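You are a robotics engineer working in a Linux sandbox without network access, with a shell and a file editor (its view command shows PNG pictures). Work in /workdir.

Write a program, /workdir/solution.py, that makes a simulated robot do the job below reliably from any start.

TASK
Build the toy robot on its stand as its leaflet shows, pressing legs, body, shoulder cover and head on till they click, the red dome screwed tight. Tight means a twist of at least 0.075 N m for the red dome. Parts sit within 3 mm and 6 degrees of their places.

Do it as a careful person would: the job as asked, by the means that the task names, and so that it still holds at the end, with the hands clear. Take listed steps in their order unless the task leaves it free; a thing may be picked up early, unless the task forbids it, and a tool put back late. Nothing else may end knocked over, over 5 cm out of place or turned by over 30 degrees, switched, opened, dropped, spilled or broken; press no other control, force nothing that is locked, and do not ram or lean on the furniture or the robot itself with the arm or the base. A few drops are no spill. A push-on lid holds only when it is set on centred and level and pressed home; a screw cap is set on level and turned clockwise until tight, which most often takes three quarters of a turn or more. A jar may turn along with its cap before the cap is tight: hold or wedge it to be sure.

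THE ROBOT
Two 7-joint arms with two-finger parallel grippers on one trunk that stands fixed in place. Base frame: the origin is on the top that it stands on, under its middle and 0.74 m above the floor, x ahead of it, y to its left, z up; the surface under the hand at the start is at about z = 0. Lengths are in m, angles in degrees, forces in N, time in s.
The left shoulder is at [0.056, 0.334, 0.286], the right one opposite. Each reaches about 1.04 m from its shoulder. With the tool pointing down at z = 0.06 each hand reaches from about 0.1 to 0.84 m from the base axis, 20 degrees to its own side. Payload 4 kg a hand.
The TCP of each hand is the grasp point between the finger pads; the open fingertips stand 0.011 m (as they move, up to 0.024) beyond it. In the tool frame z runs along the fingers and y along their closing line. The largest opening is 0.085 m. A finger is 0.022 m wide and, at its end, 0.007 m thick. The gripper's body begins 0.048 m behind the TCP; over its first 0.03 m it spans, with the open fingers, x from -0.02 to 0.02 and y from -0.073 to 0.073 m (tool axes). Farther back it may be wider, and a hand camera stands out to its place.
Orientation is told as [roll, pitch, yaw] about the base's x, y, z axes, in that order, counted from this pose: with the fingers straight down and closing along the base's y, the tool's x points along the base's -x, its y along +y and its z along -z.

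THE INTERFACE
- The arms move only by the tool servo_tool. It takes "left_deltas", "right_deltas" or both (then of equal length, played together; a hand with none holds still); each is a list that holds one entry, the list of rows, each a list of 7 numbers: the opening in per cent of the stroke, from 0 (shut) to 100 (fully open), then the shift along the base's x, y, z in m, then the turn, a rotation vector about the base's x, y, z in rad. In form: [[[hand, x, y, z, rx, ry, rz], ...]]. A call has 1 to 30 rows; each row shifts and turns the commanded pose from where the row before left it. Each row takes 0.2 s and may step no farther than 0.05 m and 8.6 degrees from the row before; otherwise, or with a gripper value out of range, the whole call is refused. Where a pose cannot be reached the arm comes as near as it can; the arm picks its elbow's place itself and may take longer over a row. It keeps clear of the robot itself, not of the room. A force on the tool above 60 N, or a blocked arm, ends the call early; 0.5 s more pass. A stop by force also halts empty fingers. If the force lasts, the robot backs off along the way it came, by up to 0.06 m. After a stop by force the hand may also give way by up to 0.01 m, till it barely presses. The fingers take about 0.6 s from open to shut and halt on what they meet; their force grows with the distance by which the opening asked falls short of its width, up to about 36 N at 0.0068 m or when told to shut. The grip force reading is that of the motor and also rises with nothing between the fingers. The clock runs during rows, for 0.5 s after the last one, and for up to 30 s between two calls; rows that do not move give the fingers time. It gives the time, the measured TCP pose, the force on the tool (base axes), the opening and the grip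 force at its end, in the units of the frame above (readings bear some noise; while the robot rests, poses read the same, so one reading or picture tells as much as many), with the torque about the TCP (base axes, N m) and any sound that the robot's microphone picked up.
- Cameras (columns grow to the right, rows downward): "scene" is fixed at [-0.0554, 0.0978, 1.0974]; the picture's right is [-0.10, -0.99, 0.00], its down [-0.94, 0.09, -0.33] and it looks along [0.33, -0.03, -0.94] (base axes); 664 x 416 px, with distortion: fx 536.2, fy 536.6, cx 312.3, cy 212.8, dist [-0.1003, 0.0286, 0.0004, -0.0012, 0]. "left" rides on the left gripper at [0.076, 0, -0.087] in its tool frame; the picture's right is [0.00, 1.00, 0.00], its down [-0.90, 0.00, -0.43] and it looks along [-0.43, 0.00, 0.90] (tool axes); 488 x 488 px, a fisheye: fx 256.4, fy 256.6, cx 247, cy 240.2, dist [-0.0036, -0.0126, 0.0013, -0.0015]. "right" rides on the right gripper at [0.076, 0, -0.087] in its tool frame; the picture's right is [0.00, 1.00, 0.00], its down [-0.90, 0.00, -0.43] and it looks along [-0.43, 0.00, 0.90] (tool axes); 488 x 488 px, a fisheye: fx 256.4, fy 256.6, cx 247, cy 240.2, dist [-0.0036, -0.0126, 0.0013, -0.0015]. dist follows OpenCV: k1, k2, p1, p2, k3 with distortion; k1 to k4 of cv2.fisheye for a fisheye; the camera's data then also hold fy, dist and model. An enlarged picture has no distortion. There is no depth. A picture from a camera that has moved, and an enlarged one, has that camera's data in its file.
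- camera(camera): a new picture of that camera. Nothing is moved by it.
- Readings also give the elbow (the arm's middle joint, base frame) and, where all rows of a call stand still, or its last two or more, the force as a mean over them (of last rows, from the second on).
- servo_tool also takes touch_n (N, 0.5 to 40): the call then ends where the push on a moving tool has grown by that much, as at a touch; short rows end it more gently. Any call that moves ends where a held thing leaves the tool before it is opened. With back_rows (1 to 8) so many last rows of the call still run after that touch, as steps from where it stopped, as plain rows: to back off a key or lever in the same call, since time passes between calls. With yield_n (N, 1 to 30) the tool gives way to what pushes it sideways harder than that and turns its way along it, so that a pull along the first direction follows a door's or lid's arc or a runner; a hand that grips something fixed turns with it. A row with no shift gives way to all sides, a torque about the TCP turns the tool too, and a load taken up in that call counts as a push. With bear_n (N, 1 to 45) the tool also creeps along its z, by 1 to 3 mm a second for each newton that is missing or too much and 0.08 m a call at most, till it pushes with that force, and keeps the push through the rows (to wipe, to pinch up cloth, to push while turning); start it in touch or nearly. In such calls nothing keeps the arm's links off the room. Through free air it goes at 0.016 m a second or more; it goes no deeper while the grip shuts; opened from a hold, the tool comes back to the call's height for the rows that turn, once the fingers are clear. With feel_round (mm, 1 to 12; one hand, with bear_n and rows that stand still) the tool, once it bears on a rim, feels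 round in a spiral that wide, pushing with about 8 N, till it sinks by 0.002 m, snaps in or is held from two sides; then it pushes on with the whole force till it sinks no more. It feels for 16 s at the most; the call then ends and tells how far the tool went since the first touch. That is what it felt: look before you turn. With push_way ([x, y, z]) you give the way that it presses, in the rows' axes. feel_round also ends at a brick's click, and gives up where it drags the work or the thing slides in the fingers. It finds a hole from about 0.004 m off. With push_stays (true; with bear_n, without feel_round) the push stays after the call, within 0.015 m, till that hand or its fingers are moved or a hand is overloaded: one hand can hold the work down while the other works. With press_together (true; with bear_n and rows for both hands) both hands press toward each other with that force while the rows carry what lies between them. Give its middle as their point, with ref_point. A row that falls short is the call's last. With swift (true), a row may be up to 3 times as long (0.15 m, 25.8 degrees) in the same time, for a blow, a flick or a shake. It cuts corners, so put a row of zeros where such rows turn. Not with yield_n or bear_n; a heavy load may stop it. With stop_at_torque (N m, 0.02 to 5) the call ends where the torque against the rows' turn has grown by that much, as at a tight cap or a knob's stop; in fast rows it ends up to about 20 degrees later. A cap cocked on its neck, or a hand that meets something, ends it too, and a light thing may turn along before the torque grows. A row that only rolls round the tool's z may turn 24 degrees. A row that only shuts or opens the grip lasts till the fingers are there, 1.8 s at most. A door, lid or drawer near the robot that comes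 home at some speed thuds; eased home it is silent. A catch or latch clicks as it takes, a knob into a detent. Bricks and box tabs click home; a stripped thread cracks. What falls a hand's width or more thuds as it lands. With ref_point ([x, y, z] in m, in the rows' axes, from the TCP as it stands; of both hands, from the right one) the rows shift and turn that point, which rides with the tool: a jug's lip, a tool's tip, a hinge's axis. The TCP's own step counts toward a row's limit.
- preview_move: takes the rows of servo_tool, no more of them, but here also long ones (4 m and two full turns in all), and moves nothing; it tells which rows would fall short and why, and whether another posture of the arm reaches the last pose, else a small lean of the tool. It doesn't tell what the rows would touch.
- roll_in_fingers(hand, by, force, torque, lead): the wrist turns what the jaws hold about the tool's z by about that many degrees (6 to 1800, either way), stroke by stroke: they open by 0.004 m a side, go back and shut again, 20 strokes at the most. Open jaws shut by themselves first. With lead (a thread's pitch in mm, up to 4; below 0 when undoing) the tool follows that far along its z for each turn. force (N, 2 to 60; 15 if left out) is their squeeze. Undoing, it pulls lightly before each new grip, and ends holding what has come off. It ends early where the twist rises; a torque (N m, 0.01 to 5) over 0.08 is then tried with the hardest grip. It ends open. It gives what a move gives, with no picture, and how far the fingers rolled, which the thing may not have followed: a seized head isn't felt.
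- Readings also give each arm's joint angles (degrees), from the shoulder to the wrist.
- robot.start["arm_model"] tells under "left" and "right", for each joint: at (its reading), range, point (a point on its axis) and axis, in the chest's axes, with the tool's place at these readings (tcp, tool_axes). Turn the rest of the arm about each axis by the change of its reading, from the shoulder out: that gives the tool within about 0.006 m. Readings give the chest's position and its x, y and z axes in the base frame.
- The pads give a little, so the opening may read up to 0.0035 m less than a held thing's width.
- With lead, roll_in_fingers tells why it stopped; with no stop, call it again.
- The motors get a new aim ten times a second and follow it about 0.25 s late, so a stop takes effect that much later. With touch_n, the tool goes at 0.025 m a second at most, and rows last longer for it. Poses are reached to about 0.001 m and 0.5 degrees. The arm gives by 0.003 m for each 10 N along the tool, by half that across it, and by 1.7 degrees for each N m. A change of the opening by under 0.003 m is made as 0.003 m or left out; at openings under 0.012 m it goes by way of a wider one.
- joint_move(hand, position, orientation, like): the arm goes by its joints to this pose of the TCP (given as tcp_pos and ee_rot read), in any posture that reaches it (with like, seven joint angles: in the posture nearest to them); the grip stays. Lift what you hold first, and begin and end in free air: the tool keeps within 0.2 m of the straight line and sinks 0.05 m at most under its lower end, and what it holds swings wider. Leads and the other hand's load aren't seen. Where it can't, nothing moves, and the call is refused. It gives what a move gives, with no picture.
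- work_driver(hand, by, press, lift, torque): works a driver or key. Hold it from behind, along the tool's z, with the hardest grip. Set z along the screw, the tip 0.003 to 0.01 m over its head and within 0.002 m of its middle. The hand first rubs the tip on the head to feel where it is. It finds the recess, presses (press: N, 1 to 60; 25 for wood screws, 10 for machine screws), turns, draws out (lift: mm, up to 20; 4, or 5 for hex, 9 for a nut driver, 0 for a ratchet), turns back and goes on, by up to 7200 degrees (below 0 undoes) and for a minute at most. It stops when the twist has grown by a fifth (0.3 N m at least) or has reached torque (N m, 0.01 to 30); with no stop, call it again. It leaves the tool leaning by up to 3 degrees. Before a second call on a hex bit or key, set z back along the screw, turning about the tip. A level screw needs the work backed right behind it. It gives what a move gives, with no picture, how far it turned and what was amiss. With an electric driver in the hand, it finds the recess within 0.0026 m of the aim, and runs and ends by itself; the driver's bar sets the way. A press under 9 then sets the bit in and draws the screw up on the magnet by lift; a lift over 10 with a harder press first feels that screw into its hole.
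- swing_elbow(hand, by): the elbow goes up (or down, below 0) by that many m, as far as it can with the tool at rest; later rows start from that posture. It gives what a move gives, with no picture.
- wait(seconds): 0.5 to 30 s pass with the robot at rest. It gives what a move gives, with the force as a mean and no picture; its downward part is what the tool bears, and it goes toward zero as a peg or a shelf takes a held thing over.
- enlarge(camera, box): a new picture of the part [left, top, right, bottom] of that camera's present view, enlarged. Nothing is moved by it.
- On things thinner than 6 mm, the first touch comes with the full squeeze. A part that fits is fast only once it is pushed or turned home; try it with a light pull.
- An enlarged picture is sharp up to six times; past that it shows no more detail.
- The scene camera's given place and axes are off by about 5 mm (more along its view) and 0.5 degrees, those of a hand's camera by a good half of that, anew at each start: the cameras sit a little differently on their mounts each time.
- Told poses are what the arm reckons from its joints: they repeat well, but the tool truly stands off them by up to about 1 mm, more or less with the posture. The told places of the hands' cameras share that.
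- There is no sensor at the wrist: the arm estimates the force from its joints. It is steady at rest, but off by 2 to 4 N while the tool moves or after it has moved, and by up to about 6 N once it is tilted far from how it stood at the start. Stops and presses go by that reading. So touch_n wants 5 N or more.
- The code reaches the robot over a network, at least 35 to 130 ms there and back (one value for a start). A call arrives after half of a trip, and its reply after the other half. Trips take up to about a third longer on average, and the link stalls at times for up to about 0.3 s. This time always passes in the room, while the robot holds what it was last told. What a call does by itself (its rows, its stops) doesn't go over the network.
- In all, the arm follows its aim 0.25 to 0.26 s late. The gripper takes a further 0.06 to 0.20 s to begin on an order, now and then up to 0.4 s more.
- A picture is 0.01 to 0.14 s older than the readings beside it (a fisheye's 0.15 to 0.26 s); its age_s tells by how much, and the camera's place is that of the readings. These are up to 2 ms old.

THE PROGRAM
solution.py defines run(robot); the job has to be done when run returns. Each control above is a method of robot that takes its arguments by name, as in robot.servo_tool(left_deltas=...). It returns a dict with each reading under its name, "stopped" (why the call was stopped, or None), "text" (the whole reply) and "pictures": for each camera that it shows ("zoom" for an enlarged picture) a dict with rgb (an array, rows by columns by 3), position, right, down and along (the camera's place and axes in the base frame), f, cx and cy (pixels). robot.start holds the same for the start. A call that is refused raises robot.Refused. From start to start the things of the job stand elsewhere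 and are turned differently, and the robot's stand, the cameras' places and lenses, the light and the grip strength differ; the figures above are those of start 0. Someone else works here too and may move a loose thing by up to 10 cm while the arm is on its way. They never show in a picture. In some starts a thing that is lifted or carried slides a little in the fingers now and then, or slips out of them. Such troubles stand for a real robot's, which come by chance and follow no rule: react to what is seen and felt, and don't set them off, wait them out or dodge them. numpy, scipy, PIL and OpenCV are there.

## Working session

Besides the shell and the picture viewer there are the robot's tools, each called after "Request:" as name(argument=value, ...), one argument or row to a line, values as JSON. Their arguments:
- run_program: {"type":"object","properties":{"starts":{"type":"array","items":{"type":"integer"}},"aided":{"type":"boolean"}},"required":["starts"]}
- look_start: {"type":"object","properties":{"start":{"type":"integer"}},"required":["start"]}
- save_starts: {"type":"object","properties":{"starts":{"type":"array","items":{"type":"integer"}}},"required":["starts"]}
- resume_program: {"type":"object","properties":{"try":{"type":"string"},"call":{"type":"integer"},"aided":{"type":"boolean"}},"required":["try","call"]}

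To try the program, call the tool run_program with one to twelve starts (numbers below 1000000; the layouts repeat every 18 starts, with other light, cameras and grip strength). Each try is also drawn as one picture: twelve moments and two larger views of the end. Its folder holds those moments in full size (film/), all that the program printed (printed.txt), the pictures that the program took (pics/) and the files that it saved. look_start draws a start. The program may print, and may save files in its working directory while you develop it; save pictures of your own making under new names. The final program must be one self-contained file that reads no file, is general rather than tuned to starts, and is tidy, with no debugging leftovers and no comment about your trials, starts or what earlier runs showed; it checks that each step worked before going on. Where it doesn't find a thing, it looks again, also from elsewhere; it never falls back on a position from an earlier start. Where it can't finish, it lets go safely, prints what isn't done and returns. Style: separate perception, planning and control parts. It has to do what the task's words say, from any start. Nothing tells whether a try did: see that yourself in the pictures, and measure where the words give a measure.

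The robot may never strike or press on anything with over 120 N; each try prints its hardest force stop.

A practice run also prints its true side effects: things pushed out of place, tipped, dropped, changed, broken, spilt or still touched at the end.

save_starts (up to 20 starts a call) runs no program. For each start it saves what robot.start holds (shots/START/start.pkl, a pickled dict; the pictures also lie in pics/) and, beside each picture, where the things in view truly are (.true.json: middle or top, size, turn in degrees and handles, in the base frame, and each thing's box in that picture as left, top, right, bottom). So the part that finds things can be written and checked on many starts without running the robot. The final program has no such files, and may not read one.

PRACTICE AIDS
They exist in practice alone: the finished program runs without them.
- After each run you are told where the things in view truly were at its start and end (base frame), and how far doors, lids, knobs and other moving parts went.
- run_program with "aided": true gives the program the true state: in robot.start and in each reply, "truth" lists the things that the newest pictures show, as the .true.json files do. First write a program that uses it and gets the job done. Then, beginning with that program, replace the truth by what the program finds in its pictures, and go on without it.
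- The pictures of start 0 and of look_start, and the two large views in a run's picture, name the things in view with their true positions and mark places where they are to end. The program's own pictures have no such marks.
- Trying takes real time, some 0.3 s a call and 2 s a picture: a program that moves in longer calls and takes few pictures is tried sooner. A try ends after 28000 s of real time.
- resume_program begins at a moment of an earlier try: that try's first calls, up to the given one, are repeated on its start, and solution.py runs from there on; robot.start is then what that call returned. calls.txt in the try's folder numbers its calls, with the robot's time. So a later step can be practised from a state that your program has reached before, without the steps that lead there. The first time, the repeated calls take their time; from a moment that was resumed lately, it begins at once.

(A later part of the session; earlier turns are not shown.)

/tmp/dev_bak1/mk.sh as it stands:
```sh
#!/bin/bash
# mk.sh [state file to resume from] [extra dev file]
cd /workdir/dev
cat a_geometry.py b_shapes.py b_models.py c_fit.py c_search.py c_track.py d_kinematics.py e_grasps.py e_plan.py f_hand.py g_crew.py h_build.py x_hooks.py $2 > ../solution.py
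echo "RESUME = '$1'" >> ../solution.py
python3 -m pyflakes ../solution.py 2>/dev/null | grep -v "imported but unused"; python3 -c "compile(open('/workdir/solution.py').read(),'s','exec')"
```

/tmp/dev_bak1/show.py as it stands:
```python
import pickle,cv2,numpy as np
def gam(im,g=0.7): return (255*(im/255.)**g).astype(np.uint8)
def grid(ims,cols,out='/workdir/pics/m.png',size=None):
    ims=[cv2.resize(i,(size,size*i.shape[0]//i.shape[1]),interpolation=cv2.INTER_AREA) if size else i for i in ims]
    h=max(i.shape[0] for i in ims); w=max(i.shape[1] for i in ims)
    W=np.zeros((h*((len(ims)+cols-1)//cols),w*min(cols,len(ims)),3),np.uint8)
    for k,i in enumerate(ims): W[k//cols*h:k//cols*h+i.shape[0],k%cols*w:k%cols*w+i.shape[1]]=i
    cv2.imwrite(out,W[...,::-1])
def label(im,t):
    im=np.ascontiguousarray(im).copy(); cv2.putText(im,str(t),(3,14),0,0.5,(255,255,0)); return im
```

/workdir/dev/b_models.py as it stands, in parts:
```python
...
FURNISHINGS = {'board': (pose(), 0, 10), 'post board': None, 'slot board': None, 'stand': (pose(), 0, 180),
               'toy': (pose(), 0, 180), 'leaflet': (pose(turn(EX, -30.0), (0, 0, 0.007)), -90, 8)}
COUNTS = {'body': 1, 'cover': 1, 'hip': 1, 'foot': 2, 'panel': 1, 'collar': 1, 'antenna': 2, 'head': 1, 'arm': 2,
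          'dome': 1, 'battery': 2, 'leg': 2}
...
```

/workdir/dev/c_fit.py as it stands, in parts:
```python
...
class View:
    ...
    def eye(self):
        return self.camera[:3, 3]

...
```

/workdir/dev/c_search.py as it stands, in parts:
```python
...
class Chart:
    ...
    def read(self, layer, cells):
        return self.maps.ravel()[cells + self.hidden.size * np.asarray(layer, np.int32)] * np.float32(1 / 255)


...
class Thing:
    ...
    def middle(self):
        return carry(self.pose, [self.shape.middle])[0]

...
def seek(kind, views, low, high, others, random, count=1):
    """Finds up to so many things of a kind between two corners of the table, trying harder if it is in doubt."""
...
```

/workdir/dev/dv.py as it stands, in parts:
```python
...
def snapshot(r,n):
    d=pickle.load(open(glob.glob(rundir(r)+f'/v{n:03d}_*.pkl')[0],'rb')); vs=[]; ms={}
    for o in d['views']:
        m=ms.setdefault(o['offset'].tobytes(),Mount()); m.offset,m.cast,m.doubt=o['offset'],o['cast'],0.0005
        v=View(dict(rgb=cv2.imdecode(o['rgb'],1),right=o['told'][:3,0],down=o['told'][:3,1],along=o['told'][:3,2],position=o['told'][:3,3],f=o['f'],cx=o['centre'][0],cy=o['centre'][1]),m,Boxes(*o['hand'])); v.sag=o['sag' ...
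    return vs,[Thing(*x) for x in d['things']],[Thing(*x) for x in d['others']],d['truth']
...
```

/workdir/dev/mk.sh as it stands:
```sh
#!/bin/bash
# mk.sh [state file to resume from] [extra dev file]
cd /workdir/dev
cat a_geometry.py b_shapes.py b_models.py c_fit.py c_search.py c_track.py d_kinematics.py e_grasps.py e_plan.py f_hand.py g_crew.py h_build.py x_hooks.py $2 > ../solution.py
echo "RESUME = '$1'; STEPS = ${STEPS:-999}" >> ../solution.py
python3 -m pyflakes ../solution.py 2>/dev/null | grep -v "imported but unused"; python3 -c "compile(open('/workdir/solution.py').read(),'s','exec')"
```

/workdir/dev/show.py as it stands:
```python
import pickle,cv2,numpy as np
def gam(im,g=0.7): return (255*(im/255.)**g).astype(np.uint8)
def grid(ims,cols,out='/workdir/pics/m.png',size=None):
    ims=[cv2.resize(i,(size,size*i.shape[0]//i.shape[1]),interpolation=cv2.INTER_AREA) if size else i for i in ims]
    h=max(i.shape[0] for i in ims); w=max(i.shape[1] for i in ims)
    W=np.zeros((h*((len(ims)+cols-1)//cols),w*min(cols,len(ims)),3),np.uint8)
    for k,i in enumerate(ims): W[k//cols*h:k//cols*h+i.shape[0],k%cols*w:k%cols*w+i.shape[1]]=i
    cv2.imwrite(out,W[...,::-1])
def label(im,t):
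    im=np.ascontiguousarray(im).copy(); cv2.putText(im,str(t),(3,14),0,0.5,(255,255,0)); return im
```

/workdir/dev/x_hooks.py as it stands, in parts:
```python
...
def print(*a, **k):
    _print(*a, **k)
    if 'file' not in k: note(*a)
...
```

```bash
cd /workdir/dev; cat c_fit.py c_search.py | tail -c +29001; cat c_track.py; cat x_hooks.py dv.py
```

```text
, boxes):
        return shape.boxes.at(poses).gap(boxes, 0.001) > -0.006

    T = likeliest(shape, likeliest(shape, T, views, 50 * chains), views, 15 * chains, 1.0, 4)
    T = distinct(shape, T[free(T, cores)], chains, 0.012, 10)
    if not len(T):
        return list(rivals)
    T = distinct(shape, anneal(shape, T, rate, random, level, 8, 14)[0], 3 * count + 3, 0.008, 3)
    if kind in ('stand', 'toy') or not level:
        T = np.concatenate([lookalikes(shape, each) for each in T])
        T = T[T[:, 2, 2] > 0.99] if level else T
    fits = []
    T = distinct(shape, anneal(shape, T, rate, random, level)[0], 4 * count + 4, 0.004, 5)
    for each in [*T, *(rival.pose for rival in rivals)]:
        near = [view for view in views if cells_of(view, carry(each, shape.hull))[1].any()]
        each = fit(shape, each, near, blockers, 0.002, resting(kind))[0]
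        fits.append((evidence(shape, each, near, blockers), each))
    found = []
    for (share, _), each in sorted(fits, key=lambda entry: -entry[0][1]):
        if len(found) < count and free(each, Boxes.join([cores, boxes_of(found)])):
            found.append(Thing(kind, each, share))
    return found


def seek(kind, views, low, high, others, random, count=1):
    """Finds up to so many things of a kind between two corners of the table, trying harder if it is in doubt."""
    if kind in FURNISHINGS:
        return best_fits(kind, level_guesses(kind, views, low, high, random), views, others, random, count, 100)
    shape, sockets = SHAPES[kind], SOCKETS.get(kind, {})
    found = [Thing(kind, other.pose @ place, 0.0) for other in others for place in sockets.get(other.kind, ())]
    found = [thing for thing in found if np.all((low < thing.middle[:2]) & (thing.middle[:2] < high))]
    for effort in (1, 4):
        chains = 60 * effort + 30 * count
        T = [likeliest(shape, loose_guesses(kind, views, low, high, others, random, effort), views, 50 * chains)
             for _ in range(effort)]
        if not shape.turns:
            T.append(likeliest(shape, upright_guesses(views, low, high, others, effort), views, 50 * chains))
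        found = best_fits(kind, np.concatenate(T), views, others, random, count, chains, found)
        if sum(map(sure, found)) == count:
            break
    return found


def calibrate(things, views, spreads):
    """Moves the cameras on their mounts, and the things with them, until all views agree."""
    mounts, starts = list(dict.fromkeys(view.mount for view in views)), [thing.pose for thing in things]
    unknowns = mounts + views + things
    columns = dict(zip(unknowns, np.arange(6 * len(unknowns)).reshape(-1, 6)))
    for spread in spreads:
        normal, pull = np.zeros((6 * len(unknowns),) * 2), np.zeros(6 * len(unknowns))
        priors = ([(belief((0.0025, 0.0025, 0.005), 0.3), mount.offset, np.eye(4), np.zeros(3)) for mount in mounts]
                  + [(belief(0.0004, 0.05), view.sag, np.eye(4), np.zeros(3)) for view in views]
                  + [(resting(thing.kind), thing.pose, start, thing.middle) for thing, start in zip(things, starts)])
        for own, (prior, now, expected, centre) in zip(columns.values(), priors):
            normal[np.ix_(own, own)], pull[own] = prior, prior @ step_between(now, expected, centre)
        for thing in things:
            blockers = boxes_of(other for other in things if other is not thing)
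            for outline in (Outline(thing.shape, thing.pose, view, blockers) for view in views):
                if len(outline) > 3:
                    view, (rows, misses, _) = outline.view, outline.equations(spread, thing.middle)
                    R = view.camera[:3, :3]
                    lens = -np.c_[rows[:, :3] @ R, np.cross(outline.points - view.eye, rows[:, :3]) @ R]
                    rows, own = np.c_[lens, lens, rows], np.r_[columns[view.mount], columns[view], columns[thing]]
                    normal[np.ix_(own, own)] += rows.T @ rows
                    pull[own] += rows.T @ misses
        steps = dict(zip(unknowns, np.linalg.solve(normal, pull).reshape(-1, 6)))
        for mount in mounts:
            mount.offset, mount.doubt = mount.offset @ nudged(np.eye(4), steps[mount], np.zeros(3)), 0.0005
        for view in views:
            view.sag = view.sag @ nudged(np.eye(4), steps[view], np.zeros(3))
        for thing in things:
            thing.pose = nudged(thing.pose, steps[thing], thing.middle)


def find_boards(views, random):
    """The two boards with their holders; the cameras are calibrated on them."""
    def weight(board):
        return evidence(board.shape, board.pose, views, NOTHING)[1]

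    plates = seek('board', views, (0.15, -0.4), (0.45, 0.95), [], random, 2)
    calibrate(plates, views, np.geomspace(0.012, 0.0006, 12))
    options = [[max((Thing(kind, plate.pose @ flip) for flip in plate.shape.likenesses()), key=weight)
                for kind, plate in zip(('post board', 'slot board'), order)] for order in (plates, plates[::-1])]
    boards = max(options, key=lambda option: sum(map(weight, option)))
    calibrate(boards, views, np.geomspace(0.003, 0.0005, 5))
    return [board for board in boards if evidence(board.shape, board.pose, views, NOTHING)[0] > 0.3]


def find_cloths(views, low, high, things):
    """Upright boxes round the room that the cloths may take, going by their outlines in the views."""
    pitch = 0.012
    grid = lattice(np.subtract(low, 0.15), np.add(high, 0.15), pitch)
    spots, heights = grid.reshape(-1, 3), np.zeros(grid[..., 0].size)
    for z in np.arange(0.01, 0.075, 0.015):
        cloth = tinted(views, spots + z * EZ, CLOTH) > 0.6
        heights[cloth & (heights > z - 0.011) & (boxes_of(things).clearance(spots + z * EZ) > 0.006)] = z + 0.01
    inward = cv2.distanceTransform(np.uint8(heights > 0).reshape(grid.shape[:2]), cv2.DIST_L2, 3).ravel() * pitch
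    spots, heights = spots[heights > 0], np.minimum(heights, 0.008 + 0.6 * inward)[heights > 0]
    return Boxes(pose(p=spots + heights[:, None] * EZ / 2), np.c_[np.full((len(spots), 2), pitch / 2), heights / 2])


# ======================================================================================================================
# Perception: keeping track of things that have been found
# ======================================================================================================================

def refit(thing, views, others, prior, spread=0.002):
    """The thing where the views show it, near where it is believed to be; a narrow fit is less led by shadows."""
    blockers = boxes_of(others)
    poses = [fit(thing.shape, thing.pose, views, blockers, reach, prior)[0] for reach in sorted({spread, 0.001})]
    return max((Thing(thing.kind, T, evidence(thing.shape, T, views, blockers)[0]) for T in poses),
               key=lambda option: option.share)


def reconsider(thing, views, others):
    """The best fit of the thing and of the poses that look like its own."""
    def weight(option):
        return evidence(option.shape, option.pose, views, boxes_of(others))[1]

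    poses = lookalikes(thing.shape, thing.pose)
    poses = poses[poses[:, 2, 2] > 0.99] if thing.kind in FURNISHINGS else poses
    return max((refit(Thing(thing.kind, T), views, others, resting(thing.kind), 0.003) for T in poses), key=weight)


def toy_on(stand, parts):
    """The stand with the parts that are built on it, as one thing."""
    SHAPES['toy'] = Shape(*[piece.moved(inverse(stand.pose) @ thing.pose) for thing in [stand, *parts]
                            for piece in thing.shape.pieces], step=3.0)
    return Thing('toy', stand.pose)


def nearby(thing, views, others, random):
    """The best fit of the thing within a few centimetres."""
    T = jiggled(thing.shape, np.repeat(thing.pose[None], 40000, 0), 0.01, 20, random, thing.kind in FURNISHINGS)
    return max([thing, *best_fits(thing.kind, T, views, others, random, 1, 60)], key=lambda option: option.share)


def showing(things, view, others):
    """The share of the things' edges that a view shows just where they are believed to be, and their number."""
    found, expected = np.sum([edges_found(thing.shape, thing.pose, view, boxes_of(others)) for thing in things], 0)
    return found / (expected + 8), found


class Imprint:
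    """The edges of a held thing just where one view showed them; later views are compared with that."""

    def __init__(self, thing, tool, view, others):
        self.kind, self.shape, self.others = thing.kind, thing.shape, others
        self.edges, self.middle = thing.shape.edges, thing.shape.middle
        self.first = refit(thing, [view], others, held_belief(tool, thing.middle - view.eye, 0.03), 0.001)
        outline = Outline(thing.shape, self.first.pose, view, boxes_of(others))
        (miss, quality), across = outline.match(0.0007), unit(outline.pulls()) @ thing.pose[:3, :3]
        columns = outline.index, outline.local + miss[:, None] * across, outline.outward[:, None] * across
        self.points = [column[quality > 0.25] for column in columns]

    def __len__(self):
        return len(self.points[0])

    def silhouette(self, _eye):
        return self.points

    def recurring(self, T, view):
        """The thing at the pose T, with the share of the edges that a view shows again there."""
        outline = Outline(self, T, view, boxes_of(self.others))
        found = (outline.match(0.00015)[1] > 0.12) @ outline.weight if len(outline) > 3 else 0.0
        return Thing(self.kind, T, found / (max(outline.weight.sum(), 0.5 * len(self)) + 1))

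    def slides(self, T, tool, view):
        """The poses that suit the view best, of those that a slide and a turn between the pads would give."""
        axes, centre = tool[:3, :3], tool[:3, 3]
        shifts = np.stack(np.meshgrid(np.arange(-15, 16), 0, np.arange(-15, 16)), -1).reshape(-1, 3) * MM @ axes.T
        R = turn(axes[:, 1], np.arange(-39.0, 40, 3))[:, None]
        T = pose(R, centre + shifts - R @ centre).reshape(-1, 4, 4) @ T
        return distinct(self.shape, T[np.argsort(-resemblance(self.shape, T, [view]))[:400]], 10, 0.002, 10)

    def follow(self, T, tool, view):
        """The thing as a view shows it; the farther that is from the pose T, the better it has to suit."""
        def worth(option):
            turned, moved = angle(inverse(T) @ option.pose), apart(self.shape, T, option.pose)
            return option.share - min(0.025 * turned, 0.08) - min(10 * moved, 0.08)

        def fitted(start, spread, degrees, deep=0.05 * MM):
            prior = held_belief(tool, carry(T, [self.middle])[0] - view.eye, degrees, deep)
            return self.recurring(fit(self, start, [view], boxes_of(self.others), spread, prior)[0], view)

        near = max(self.recurring(T, view), fitted(T, 0.001, 0.03), fitted(T, 0.002, 0.03), key=worth)
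        near = max(near, fitted(near.pose, 0.002, 2.0), key=worth)
        far = [fitted(start, 0.0012, 4.0, 0.003) for start in self.slides(T, tool, view)] if worth(near) < 0.68 else []
        note('follow', len(self), round(near.share, 2), np.round([option.share for option in far], 2))
        return max([near, *(option for option in far if option.share > 0.72)], key=worth)


def held_belief(tool, sight, degrees, deep=0.05 * MM):
    """How a held thing may have moved: it turns about the closing line only, and one view shows little of its depth."""
    prior = belief(0.001, (min(degrees, 0.5), degrees, min(degrees, 0.5)), tool[:3, :3])
    prior[:3, :3] += np.outer(unit(sight), unit(sight)) * (1 / deep ** 2 - 1 / 0.001 ** 2)
    return prior


# ---- development only
import resource, pickle, time, os, traceback
np.set_printoptions(precision=2, suppress=True, linewidth=200)
cv2.setNumThreads(1)
DEV = dict(calls=0, n=0, t=0.0, truth=[])
LOG = open('log.txt', 'w')
def note(*a): print(f"[{DEV['calls']} {DEV['t']:.0f}s]", *a, flush=True, file=LOG)
_print = print
def print(*a, **k):
    _print(*a, **k)
    if 'file' not in k: note(*a)
_call = Hand.call
def counted(self, control, **a):
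    def spy(**a):
        r = control(**a); DEV['calls'] += 1; DEV['t'] = r.get('t', DEV['t'])
        if r.get('truth'): DEV['truth'] = r['truth']
        if r.get('heard'): note('SOUND', r.get('heard'))
        if r.get('stopped') and ('touch_n' not in a or 'as much as was asked' not in r['stopped']): note('STOPPED', r['stopped'], r[self.side + '_width'])
        return r
    return _call(self, spy, **a)
Hand.call = counted
def raw(v): return dict(rgb=cv2.imencode('.png', v.rgb)[1], told=v.told, f=v.f, centre=v.centre, offset=v.mount.offset, cast=v.mount.cast, sag=v.sag, hand=(v.hand.frames, v.hand.halves))
def snap(tag, views, things, others=()):
    DEV['n'] += 1
    pickle.dump(dict(views=[raw(v) for v in views], things=[(t.kind, t.pose) for t in things], others=[(t.kind, t.pose) for t in others], truth=DEV['truth']), open(f"v{DEV['n']:03d}_{tag}.pkl", 'wb'))
    return DEV['n']
def delta(a, b, axes=np.eye(3)):
    s = step_between(a.pose, b.pose, a.middle); return f'{s[:3] @ axes * 1000} {np.degrees(s[3:] @ axes)} share {b.share:.2f}'
def offtruth(t):
    c = [x for x in DEV['truth'] if t.kind in x['name']]
    if not c: return ''
    x = min(c, key=lambda x: np.linalg.norm(t.middle - x['centre'])); return f" truth-est {(np.array(x['centre']) - t.middle) * 1000} tilt {x['tilt']} yaw {x['yaw']}"
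def hook(what, s, *a):
    b = s.bench
    if what == 'survey':
        note('survey', snap('survey', a[0] + a[1], b.things), ' '.join(f'{t.kind[:4]}:{t.share * 100:.0f}' for t in b.things), *[np.r_[h.mount.offset[:3, 3] * 1000, np.degrees(rotvec(h.mount.offset[:3, :3]))] for h in s.crew.hands.values()])
    elif what == 'leaflet':
        note('leaflet', snap('leaflet', a[0], b.of_kind('leaflet')), [(t.pose[:3, 3].round(3), t.share) for t in b.of_kind('leaflet')])
    elif what == 'step':
        DEV['steps'] = DEV.get('steps', 0) + 1
        if DEV['steps'] > STEPS: raise Setback('enough')
        pickle.dump(dict(things=[(t.kind, t.pose, t.share) for t in b.things], cloths=(b.clutter.frames, b.clutter.halves), low=b.low, high=b.high, active=s.crew.active, n=DEV['n'], calls=DEV['calls'], doubtful=s.doubtful,
                         fitted={k: [b.things.index(t) for t in v] for k, v in s.fitted.items()}, hands={k: (h.mount.offset, h.mount.cast, h.opening, h.lens) for k, h in s.crew.hands.items()}), open(f"state_{DEV['calls']}.pkl", 'wb'))
    elif what in ('examine', 'take', 'host', 'seated', 'search', 'again'):
        part, found, views = a[:3]
        extra = f" {a[3].arm.side} tilt {slant(-(a[3].pose @ a[3].hold)[:3, 2]):.0f} w {a[4] * 1000:.0f}" if what == 'take' else ''
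        note(what, part.kind, snap(what, views, [found], b.others(part, *[h.load for h in s.crew.hands.values()])), len(views), delta(part, found) + offtruth(found) + extra)
    elif what == 'hold':
        hand, found, view = a
        note(what, found.kind, snap(what, [view], [found], b.others(hand.load)), delta(hand.load, found, hand.tool[:3, :3]) + offtruth(found))
    elif what == 'end':
        if not DEV['truth']: return
        h = s.crew.hands['left']; seen = list(DEV['truth']); h.call(h.robot.camera, camera='scene')
        seen = DEV['truth'] + [x for x in seen if not any(x['name'] == y['name'] and np.linalg.norm(np.subtract(x['centre'], y['centre'])) < 0.01 for y in DEV['truth'])]
        st = [x for x in seen if 'stand' in x['name']]
        if not st: return
        S = pose(turn(EZ, st[0]['yaw']), np.r_[st[0]['centre'][:2], 0]); nom = {'stand': [S]}; out = []
        for k, j in LEAFLET.items():
            nom[k] = [T @ p for T in nom[j.host] for p in j.places]
            if k == 'hip': nom[k] = [pose(S[:3, :3], np.mean([T[:3, 3] for T in nom[k]], 0))]
            for x in seen:
                if k in x['name']:
                    e = min(((np.array(x['centre']) - carry(T, [SHAPES[k].middle])[0]) @ S[:3, :3] * 1000 for T in nom[k]), key=np.linalg.norm)
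                    out.append(f"{k}({e[0]:.0f},{e[1]:.0f},{e[2]:.0f} t{x['tilt']}" + (f" y{(x['yaw'] - st[0]['yaw'] + 45) % 90 - 45:.0f})" if SHAPES[k].turns else ')'))
        print('END', f'cpu {time.process_time():.0f}', *out)
    elif what == 'placing':
        note(what, 'table' if a[1].seat is None else a[1].seat.joint.host, a[1].pose[:3, 3] * 1000, f'drop {a[1].drop * 1000:.0f} tilt {slant(-a[0].tool[:3, 2]):.0f}')
_init = Builder.__init__
def resumed(self, robot):
    if not RESUME: return _init(self, robot)
    s = pickle.load(open(RESUME, 'rb'))
    robot.start.setdefault('arm_model', pickle.load(open('/workdir/shots/0/start.pkl', 'rb'))['arm_model'])
    robot.start['pictures'] = {k: v[3] for k, v in s['hands'].items()}
    _init(self, robot); b = self.bench
    b.things = [Thing(*x) for x in s['things']]; b.clutter = Boxes(*s['cloths']); b.low, b.high = s['low'], s['high']
    self.crew.active, DEV['n'], DEV['calls'] = s['active'], s['n'], s['calls']
    self.doubtful = s.get('doubtful', True)
    self.fitted = {k: [b.things[i] for i in v] for k, v in s['fitted'].items()}
    for k in LEAFLET:
        for t in self.fitted[k]: t.fast = LEAFLET[k].fastens
    for k, h in self.crew.hands.items(): h.mount.offset, h.mount.cast, h.opening = s['hands'][k][:3]; h.mount.doubt = 0.0005
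Builder.__init__ = resumed
import os; os.environ['OMP_NUM_THREADS']=os.environ['OPENBLAS_NUM_THREADS']='1'
exec(open('/workdir/dev/devfit.py').read()); cv2.setNumThreads(1)
import glob
S0=pickle.load(open('/workdir/shots/0/start.pkl','rb'))
chains={s:Chain(S0['arm_model'][s],S0['chest position']) for s in ('left','right')}; arms=[Arm(s,chains) for s in chains]
def rundir(r): return sorted(glob.glob(f'/workdir/runs/*{r}'))[-1]
def state(r,n=None):
    fs=sorted(glob.glob(rundir(r)+'/state_*.pkl'),key=lambda f:int(f.split('_')[-1][:-4])); s=pickle.load(open(fs[n] if n is not None and n<20 else fs[-1] if n is None else rundir(r)+f'/state_{n}.pkl','rb'))
    b=Bench(); b.things=[Thing(*x) for x in s['things']]; b.clutter=Boxes(*s['cloths']); b.low,b.high=s['low'],s['high']
    return b,{k:[b.things[i] for i in v] for k,v in s['fitted'].items()},s
def snapshot(r,n):
    d=pickle.load(open(glob.glob(rundir(r)+f'/v{n:03d}_*.pkl')[0],'rb')); vs=[]; ms={}
    for o in d['views']:
        m=ms.setdefault(o['offset'].tobytes(),Mount()); m.offset,m.cast,m.doubt=o['offset'],o['cast'],0.0005
        v=View(dict(rgb=cv2.imdecode(o['rgb'],1),right=o['told'][:3,0],down=o['told'][:3,1],along=o['told'][:3,2],position=o['told'][:3,3],f=o['f'],cx=o['centre'][0],cy=o['centre'][1]),m,Boxes(*o['hand'])); v.sag=o['sag']; vs.append(v)
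    return vs,[Thing(*x) for x in d['things']],[Thing(*x) for x in d['others']],d['truth']
def showsnaps(r,ns,cols=4,size=400,overlay=True):
    ims=[]
    for n in ns:
        vs,ts,os_,_=snapshot(r,n)
        for v in vs: ims.append(label(cv2.resize(draw(v,[(t.shape,t.pose) for t in ts]*overlay,boxes_of(os_)),(size,size),interpolation=cv2.INTER_AREA),f'{n} {ts[0].kind if ts else ""}'))
    grid(ims,cols)
if __name__=='__main__' and len(sys.argv)>2 and sys.argv[0].endswith('dv.py'):
    showsnaps(sys.argv[1],[int(x) for x in sys.argv[2].split(',')],*[int(x) for x in sys.argv[3:]])
```

```bash
cd /workdir/dev; cat > t_sur.py <<'EOF'
exec(open('/workdir/dev/dv.py').read())
for d in sys.argv[1:]:
    vs,things,_,_=snapshot(d,2); n0=len(vs); vs=[v for v in vs if abs(v.eye[2]-0.36)<0.012 and v.rgb.shape[0]>900]; rnd=np.random.default_rng(1); t0=time.time()
    known=[t for t in things if t.kind in FURNISHINGS and t.kind!='leaflet']; ref=things
    y=[x.middle[1] for x in known if 'board' in x.kind]; lo,hi=np.array((0.02,min(y)-.24)),np.array((0.53,max(y)+.24)); out=[]
    for kind,n in COUNTS.items():
        f=seek(kind,vs,lo,hi,known,rnd,n); known+=f
        for t in f:
            e=min([np.linalg.norm(t.middle-r.middle) for r in ref if r.kind==kind]+[9])
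            out.append(f'{kind[:3]}:{t.share*100:.0f}'+(f'!!({e*1000:.0f} {t.middle.round(3)})' if e>0.005 else ''))
        out+=[kind+' MISS!!']*(n-len(f))
    print(d[-6:],len(vs),n0,f'{time.time()-t0:.0f}s',*out,flush=True)
EOF
ls /workdir/runs | tail -30; sed -n 1,30p devfit.py
```

```text
031_start30
031_start32
031_start35
032_start3
033_start3
034_start3
035_start3
035_start32
035_start35
035_start5
035_start6
035_start8
036_start108
036_start109
036_start110
036_start112
036_start115
036_start117
036_start118
036_start121
036_start123
036_start124
037_start108
037_start109
037_start110
037_start115
037_start124
037_start26
037_start29
037_start30
import sys,pickle,time,json
sys.path.insert(0,'/workdir/dev')
for f in ('a_geometry','b_shapes','b_models','c_fit','c_search','c_track','d_kinematics','e_grasps','e_plan'): exec(compile(open(f'/workdir/dev/{f}.py').read(),f'/workdir/dev/{f}.py','exec'))
from show import *
np.set_printoptions(precision=2,suppress=True,linewidth=170)
NONE=Boxes.spanning()
def mkview(d,mounts): return View(d,mounts[d['side']],Boxes.join([finger_boxes(d['width']),Boxes(PALM.frames[:2],PALM.halves[:2])]).grown(0.001).at(d['tool']))
def draw(view,items,blockers=NONE,scale=1):
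    im=gam(view.rgb); im=cv2.resize(im,None,fx=scale,fy=scale,interpolation=cv2.INTER_CUBIC)
    for shape,T in items:
        o=Outline(shape,T,view,blockers)
        if not len(o): continue
        m,q=o.match(0.0005)
        for u,qq in zip(o.pixels,q): cv2.circle(im,tuple(int(x) for x in ((u+.5)*scale-.5)*8),6,(0,255,0) if qq>0.3 else (255,0,255),-1,cv2.LINE_AA,3)
    return im
def score(shape,T,views,blockers=NONE,spread=0.0006):
    a=b=0
    for v in views:
        o=Outline(shape,T,v,blockers)
        if len(o)>3: a+=(o.match(spread)[1]*o.weight).sum(); b+=o.weight.sum()
    return a/max(b,1)
def bundle(items,mounts,spreads,dims=True,jitter=True,verbose=True,dimsig=0.002):
    """items: list of [kind,T,views,(blockers)]; changes SHAPES, mounts and T in place"""
    ms=list(mounts.values()); kinds=sorted(set(i[0] for i in items)); orig={k:[(p.centre.copy(),p.half.copy()) for p in SHAPES[k].pieces] for k in kinds}
    views=list({id(v):v for i in items for v in i[2]}.values()); vi={id(v):k for k,v in enumerate(views)}
    for v in views:
        if not hasattr(v,'jit'): v.jit=np.zeros(3)
    o_it=6*len(ms); o_v=o_it+6*len(items); o=o_v+3*len(views); o_k={}
    for k in kinds: o_k[k]=o; o+=6*len(SHAPES[k].pieces)
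    for sp in spreads:
```

```bash
cd /workdir/dev; (timeout 550 python3 t_sur.py 035_start3 037_start30 037_start124 037_start110 035_start5 > /tmp/a.txt 2>&1 &  timeout 550 python3 t_sur.py 037_start109 035_start8 037_start108 037_start115 037_start26 > /tmp/b.txt 2>&1; wait); cat /tmp/a.txt /tmp/b.txt; for r in 035_start3 037_start30 037_start124 037_start110 035_start5 037_start109 035_start8 037_start108 037_start115 037_start26; do grep survey ../runs/$r/log.txt | cut -c1-260; done
```

```text
start3 15 19 20s bod:71 cov:67 hip:66 foo:63 foo:64 pan:59 col:66 ant:58 ant:53 hea:67 arm:62 arm:64 dom:62 bat:55 bat:47 leg:69 leg:64
tart30 15 19 20s bod:73 cov:70 hip:73 foo:65 foo:69 pan:67 col:73 ant:62 ant:58 hea:68 arm:64 arm:62 dom:58 bat:57 bat:60 leg:72 leg:66
art124 15 19 22s bod:66 cov:67 hip:63 foo:50 foo:28!!(36 [0.16 0.64 0.05]) pan:59 col:62 ant:52 ant:49 hea:60 arm:62 arm:58 dom:55 bat:51 bat:49 leg:64 leg:59
art110 15 19 18s bod:62 cov:62 hip:64 foo:61 foo:60 pan:56 col:66 ant:56 ant:53 hea:60 arm:62 arm:63 dom:57 bat:52 bat:49 leg:66 leg:59
start5 15 19 20s bod:72 cov:62 hip:66 foo:58 foo:61 pan:55 col:72 ant:58 ant:52 hea:64 arm:62 arm:56 dom:58 bat:55 bat:48 leg:63 leg:69
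art109 15 19 25s bod:76 cov:67 hip:69 foo:64 foo:64 pan:62 col:68 ant:62 ant:59 hea:65 arm:61 arm:39 dom:62 bat:53!!(132 [0.32 0.85 0.04]) bat:55 leg:63 leg:70
start8 29 33 34s bod:71 cov:73 hip:66 foo:60 foo:57 pan:64 col:71 ant:59 ant:56 hea:64 arm:63 arm:59 dom:58 bat:58 bat:53 leg:69 leg:67
art108 15 19 20s bod:74 cov:68 hip:70 foo:63 foo:65 pan:71 col:59 ant:54 ant:53 hea:66 arm:63 arm:66 dom:58 bat:56 bat:60 leg:73 leg:68
art115 15 19 20s bod:68 cov:64 hip:67 foo:62 foo:60 pan:74 col:70 ant:53 ant:54 hea:66 arm:64 arm:61 dom:60 bat:56 bat:52 leg:70 leg:68
tart26 15 19 20s bod:70 cov:74 hip:65 foo:56 foo:56 pan:61 col:69 ant:58 ant:54 hea:62 arm:63 arm:58 dom:54 bat:56 bat:50 leg:68 leg:65
[130 202s] survey 2 post:100 slot:100 stan:63 body:70 cove:65 hip:65 foot:62 foot:64 pane:63 coll:61 ante:58 ante:50 head:62 arm:61 arm:62 dome:61 batt:55 batt:45 leg:69 leg:64 leaf:42 [ 1.98 -1.1  -2.09  0.11 -0.18 -0.07] [-0.6  -0.37 -1.28 -0.11  0.05  0.04]
[133 203s] survey 2 post:100 slot:100 stan:51 body:73 cove:68 hip:72 foot:65 foot:68 pane:66 coll:71 ante:62 ante:56 head:65 arm:61 arm:61 dome:54 batt:57 batt:60 leg:70 leg:66 leaf:50 [-0.56 -1.91 -4.93 -0.01 -0.03 -0.06] [-3.41 -0.12  0.1   0.34 -0.03 -0.14]
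[130 202s] survey 2 post:100 slot:100 stan:56 body:63 cove:66 hip:64 foot:50 foot:49 pane:59 coll:61 ante:52 ante:49 head:59 arm:61 arm:57 dome:52 batt:51 batt:49 leg:63 leg:59 leaf:36 [-0.79 -0.01  3.58 -0.21 -0.3  -0.17] [ 1.37 -4.22  7.19 -0.15  0.27 -0.37]
[128 195s] survey 2 post:100 slot:100 stan:54 body:61 cove:61 hip:62 foot:61 foot:59 pane:55 coll:66 ante:55 ante:52 head:58 arm:60 arm:62 dome:58 batt:53 batt:48 leg:65 leg:59 leaf:40 [ 1.23 -0.4  -3.58  0.02  0.   -0.02] [ 0.79 -2.54 -0.67  0.18 -0.03  0.01]
[131 210s] survey 2 post:100 slot:100 stan:54 body:72 cove:60 hip:65 foot:58 foot:59 pane:55 coll:70 ante:57 ante:51 head:62 arm:55 arm:58 dome:57 batt:54 batt:48 leg:63 leg:68 leaf:44 [-1.95  3.14 -2.67  0.13  0.06 -0.09] [ 1.58  0.59 -2.34 -0.05  0.07  0.24]
[130 196s] survey 2 post:100 slot:100 stan:56 body:76 cove:66 hip:69 foot:63 foot:63 pane:66 coll:63 ante:60 ante:56 head:64 arm:59 arm:56 dome:54 batt:53 batt:29 leg:70 leg:62 leaf:47 [-1.49  0.8   2.29  0.14 -0.15  0.34] [ 0.38  2.13 -0.45 -0.28 -0.03 -0.04]
[223 331s] survey 2 post:100 slot:100 stan:54 body:70 cove:72 hip:66 foot:60 foot:56 pane:64 coll:70 ante:58 ante:55 head:63 arm:63 arm:58 dome:58 batt:56 batt:54 leg:68 leg:66 leaf:43 [ 2.57  0.58 -7.2  -0.08 -0.06 -0.22] [-0.77  2.13 -2.37  0.03 -0.01  0.12]
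[133 210s] survey 2 post:100 slot:100 stan:50 body:73 cove:68 hip:70 foot:63 foot:64 pane:68 coll:58 ante:53 ante:51 head:65 arm:61 arm:63 dome:57 batt:55 batt:61 leg:72 leg:68 leaf:46 [-2.57  1.8   0.34 -0.08 -0.3  -0.12] [-3.06  1.89 -2.55 -0.02 -0.16 -0.25]
[130 196s] survey 2 post:100 slot:100 stan:53 body:67 cove:64 hip:66 foot:61 foot:60 pane:73 coll:70 ante:50 ante:53 head:65 arm:62 arm:60 dome:51 batt:56 batt:53 leg:70 leg:68 leaf:41 [-0.85 -3.28  0.41  0.13 -0.03 -0.08] [ 1.3  -0.56  2.78 -0.09  0.25  0.29]
[132 219s] survey 2 post:100 slot:100 stan:50 body:70 cove:73 hip:65 foot:56 foot:56 pane:61 coll:69 ante:58 ante:53 head:62 arm:62 arm:57 dome:54 batt:56 batt:50 leg:68 leg:65 leaf:41 [ 1.45 -0.94 -0.52  0.06 -0.14 -0.19] [ 0.34  2.82 -0.34  0.15  0.17 -0.33]
```

```bash
cd /workdir/dev; ./mk.sh; free -m
```

```text
               total        used        free      shared  buff/cache   available
Mem:            3984         414        3102          13         748        3570
Swap:              0           0           0
```

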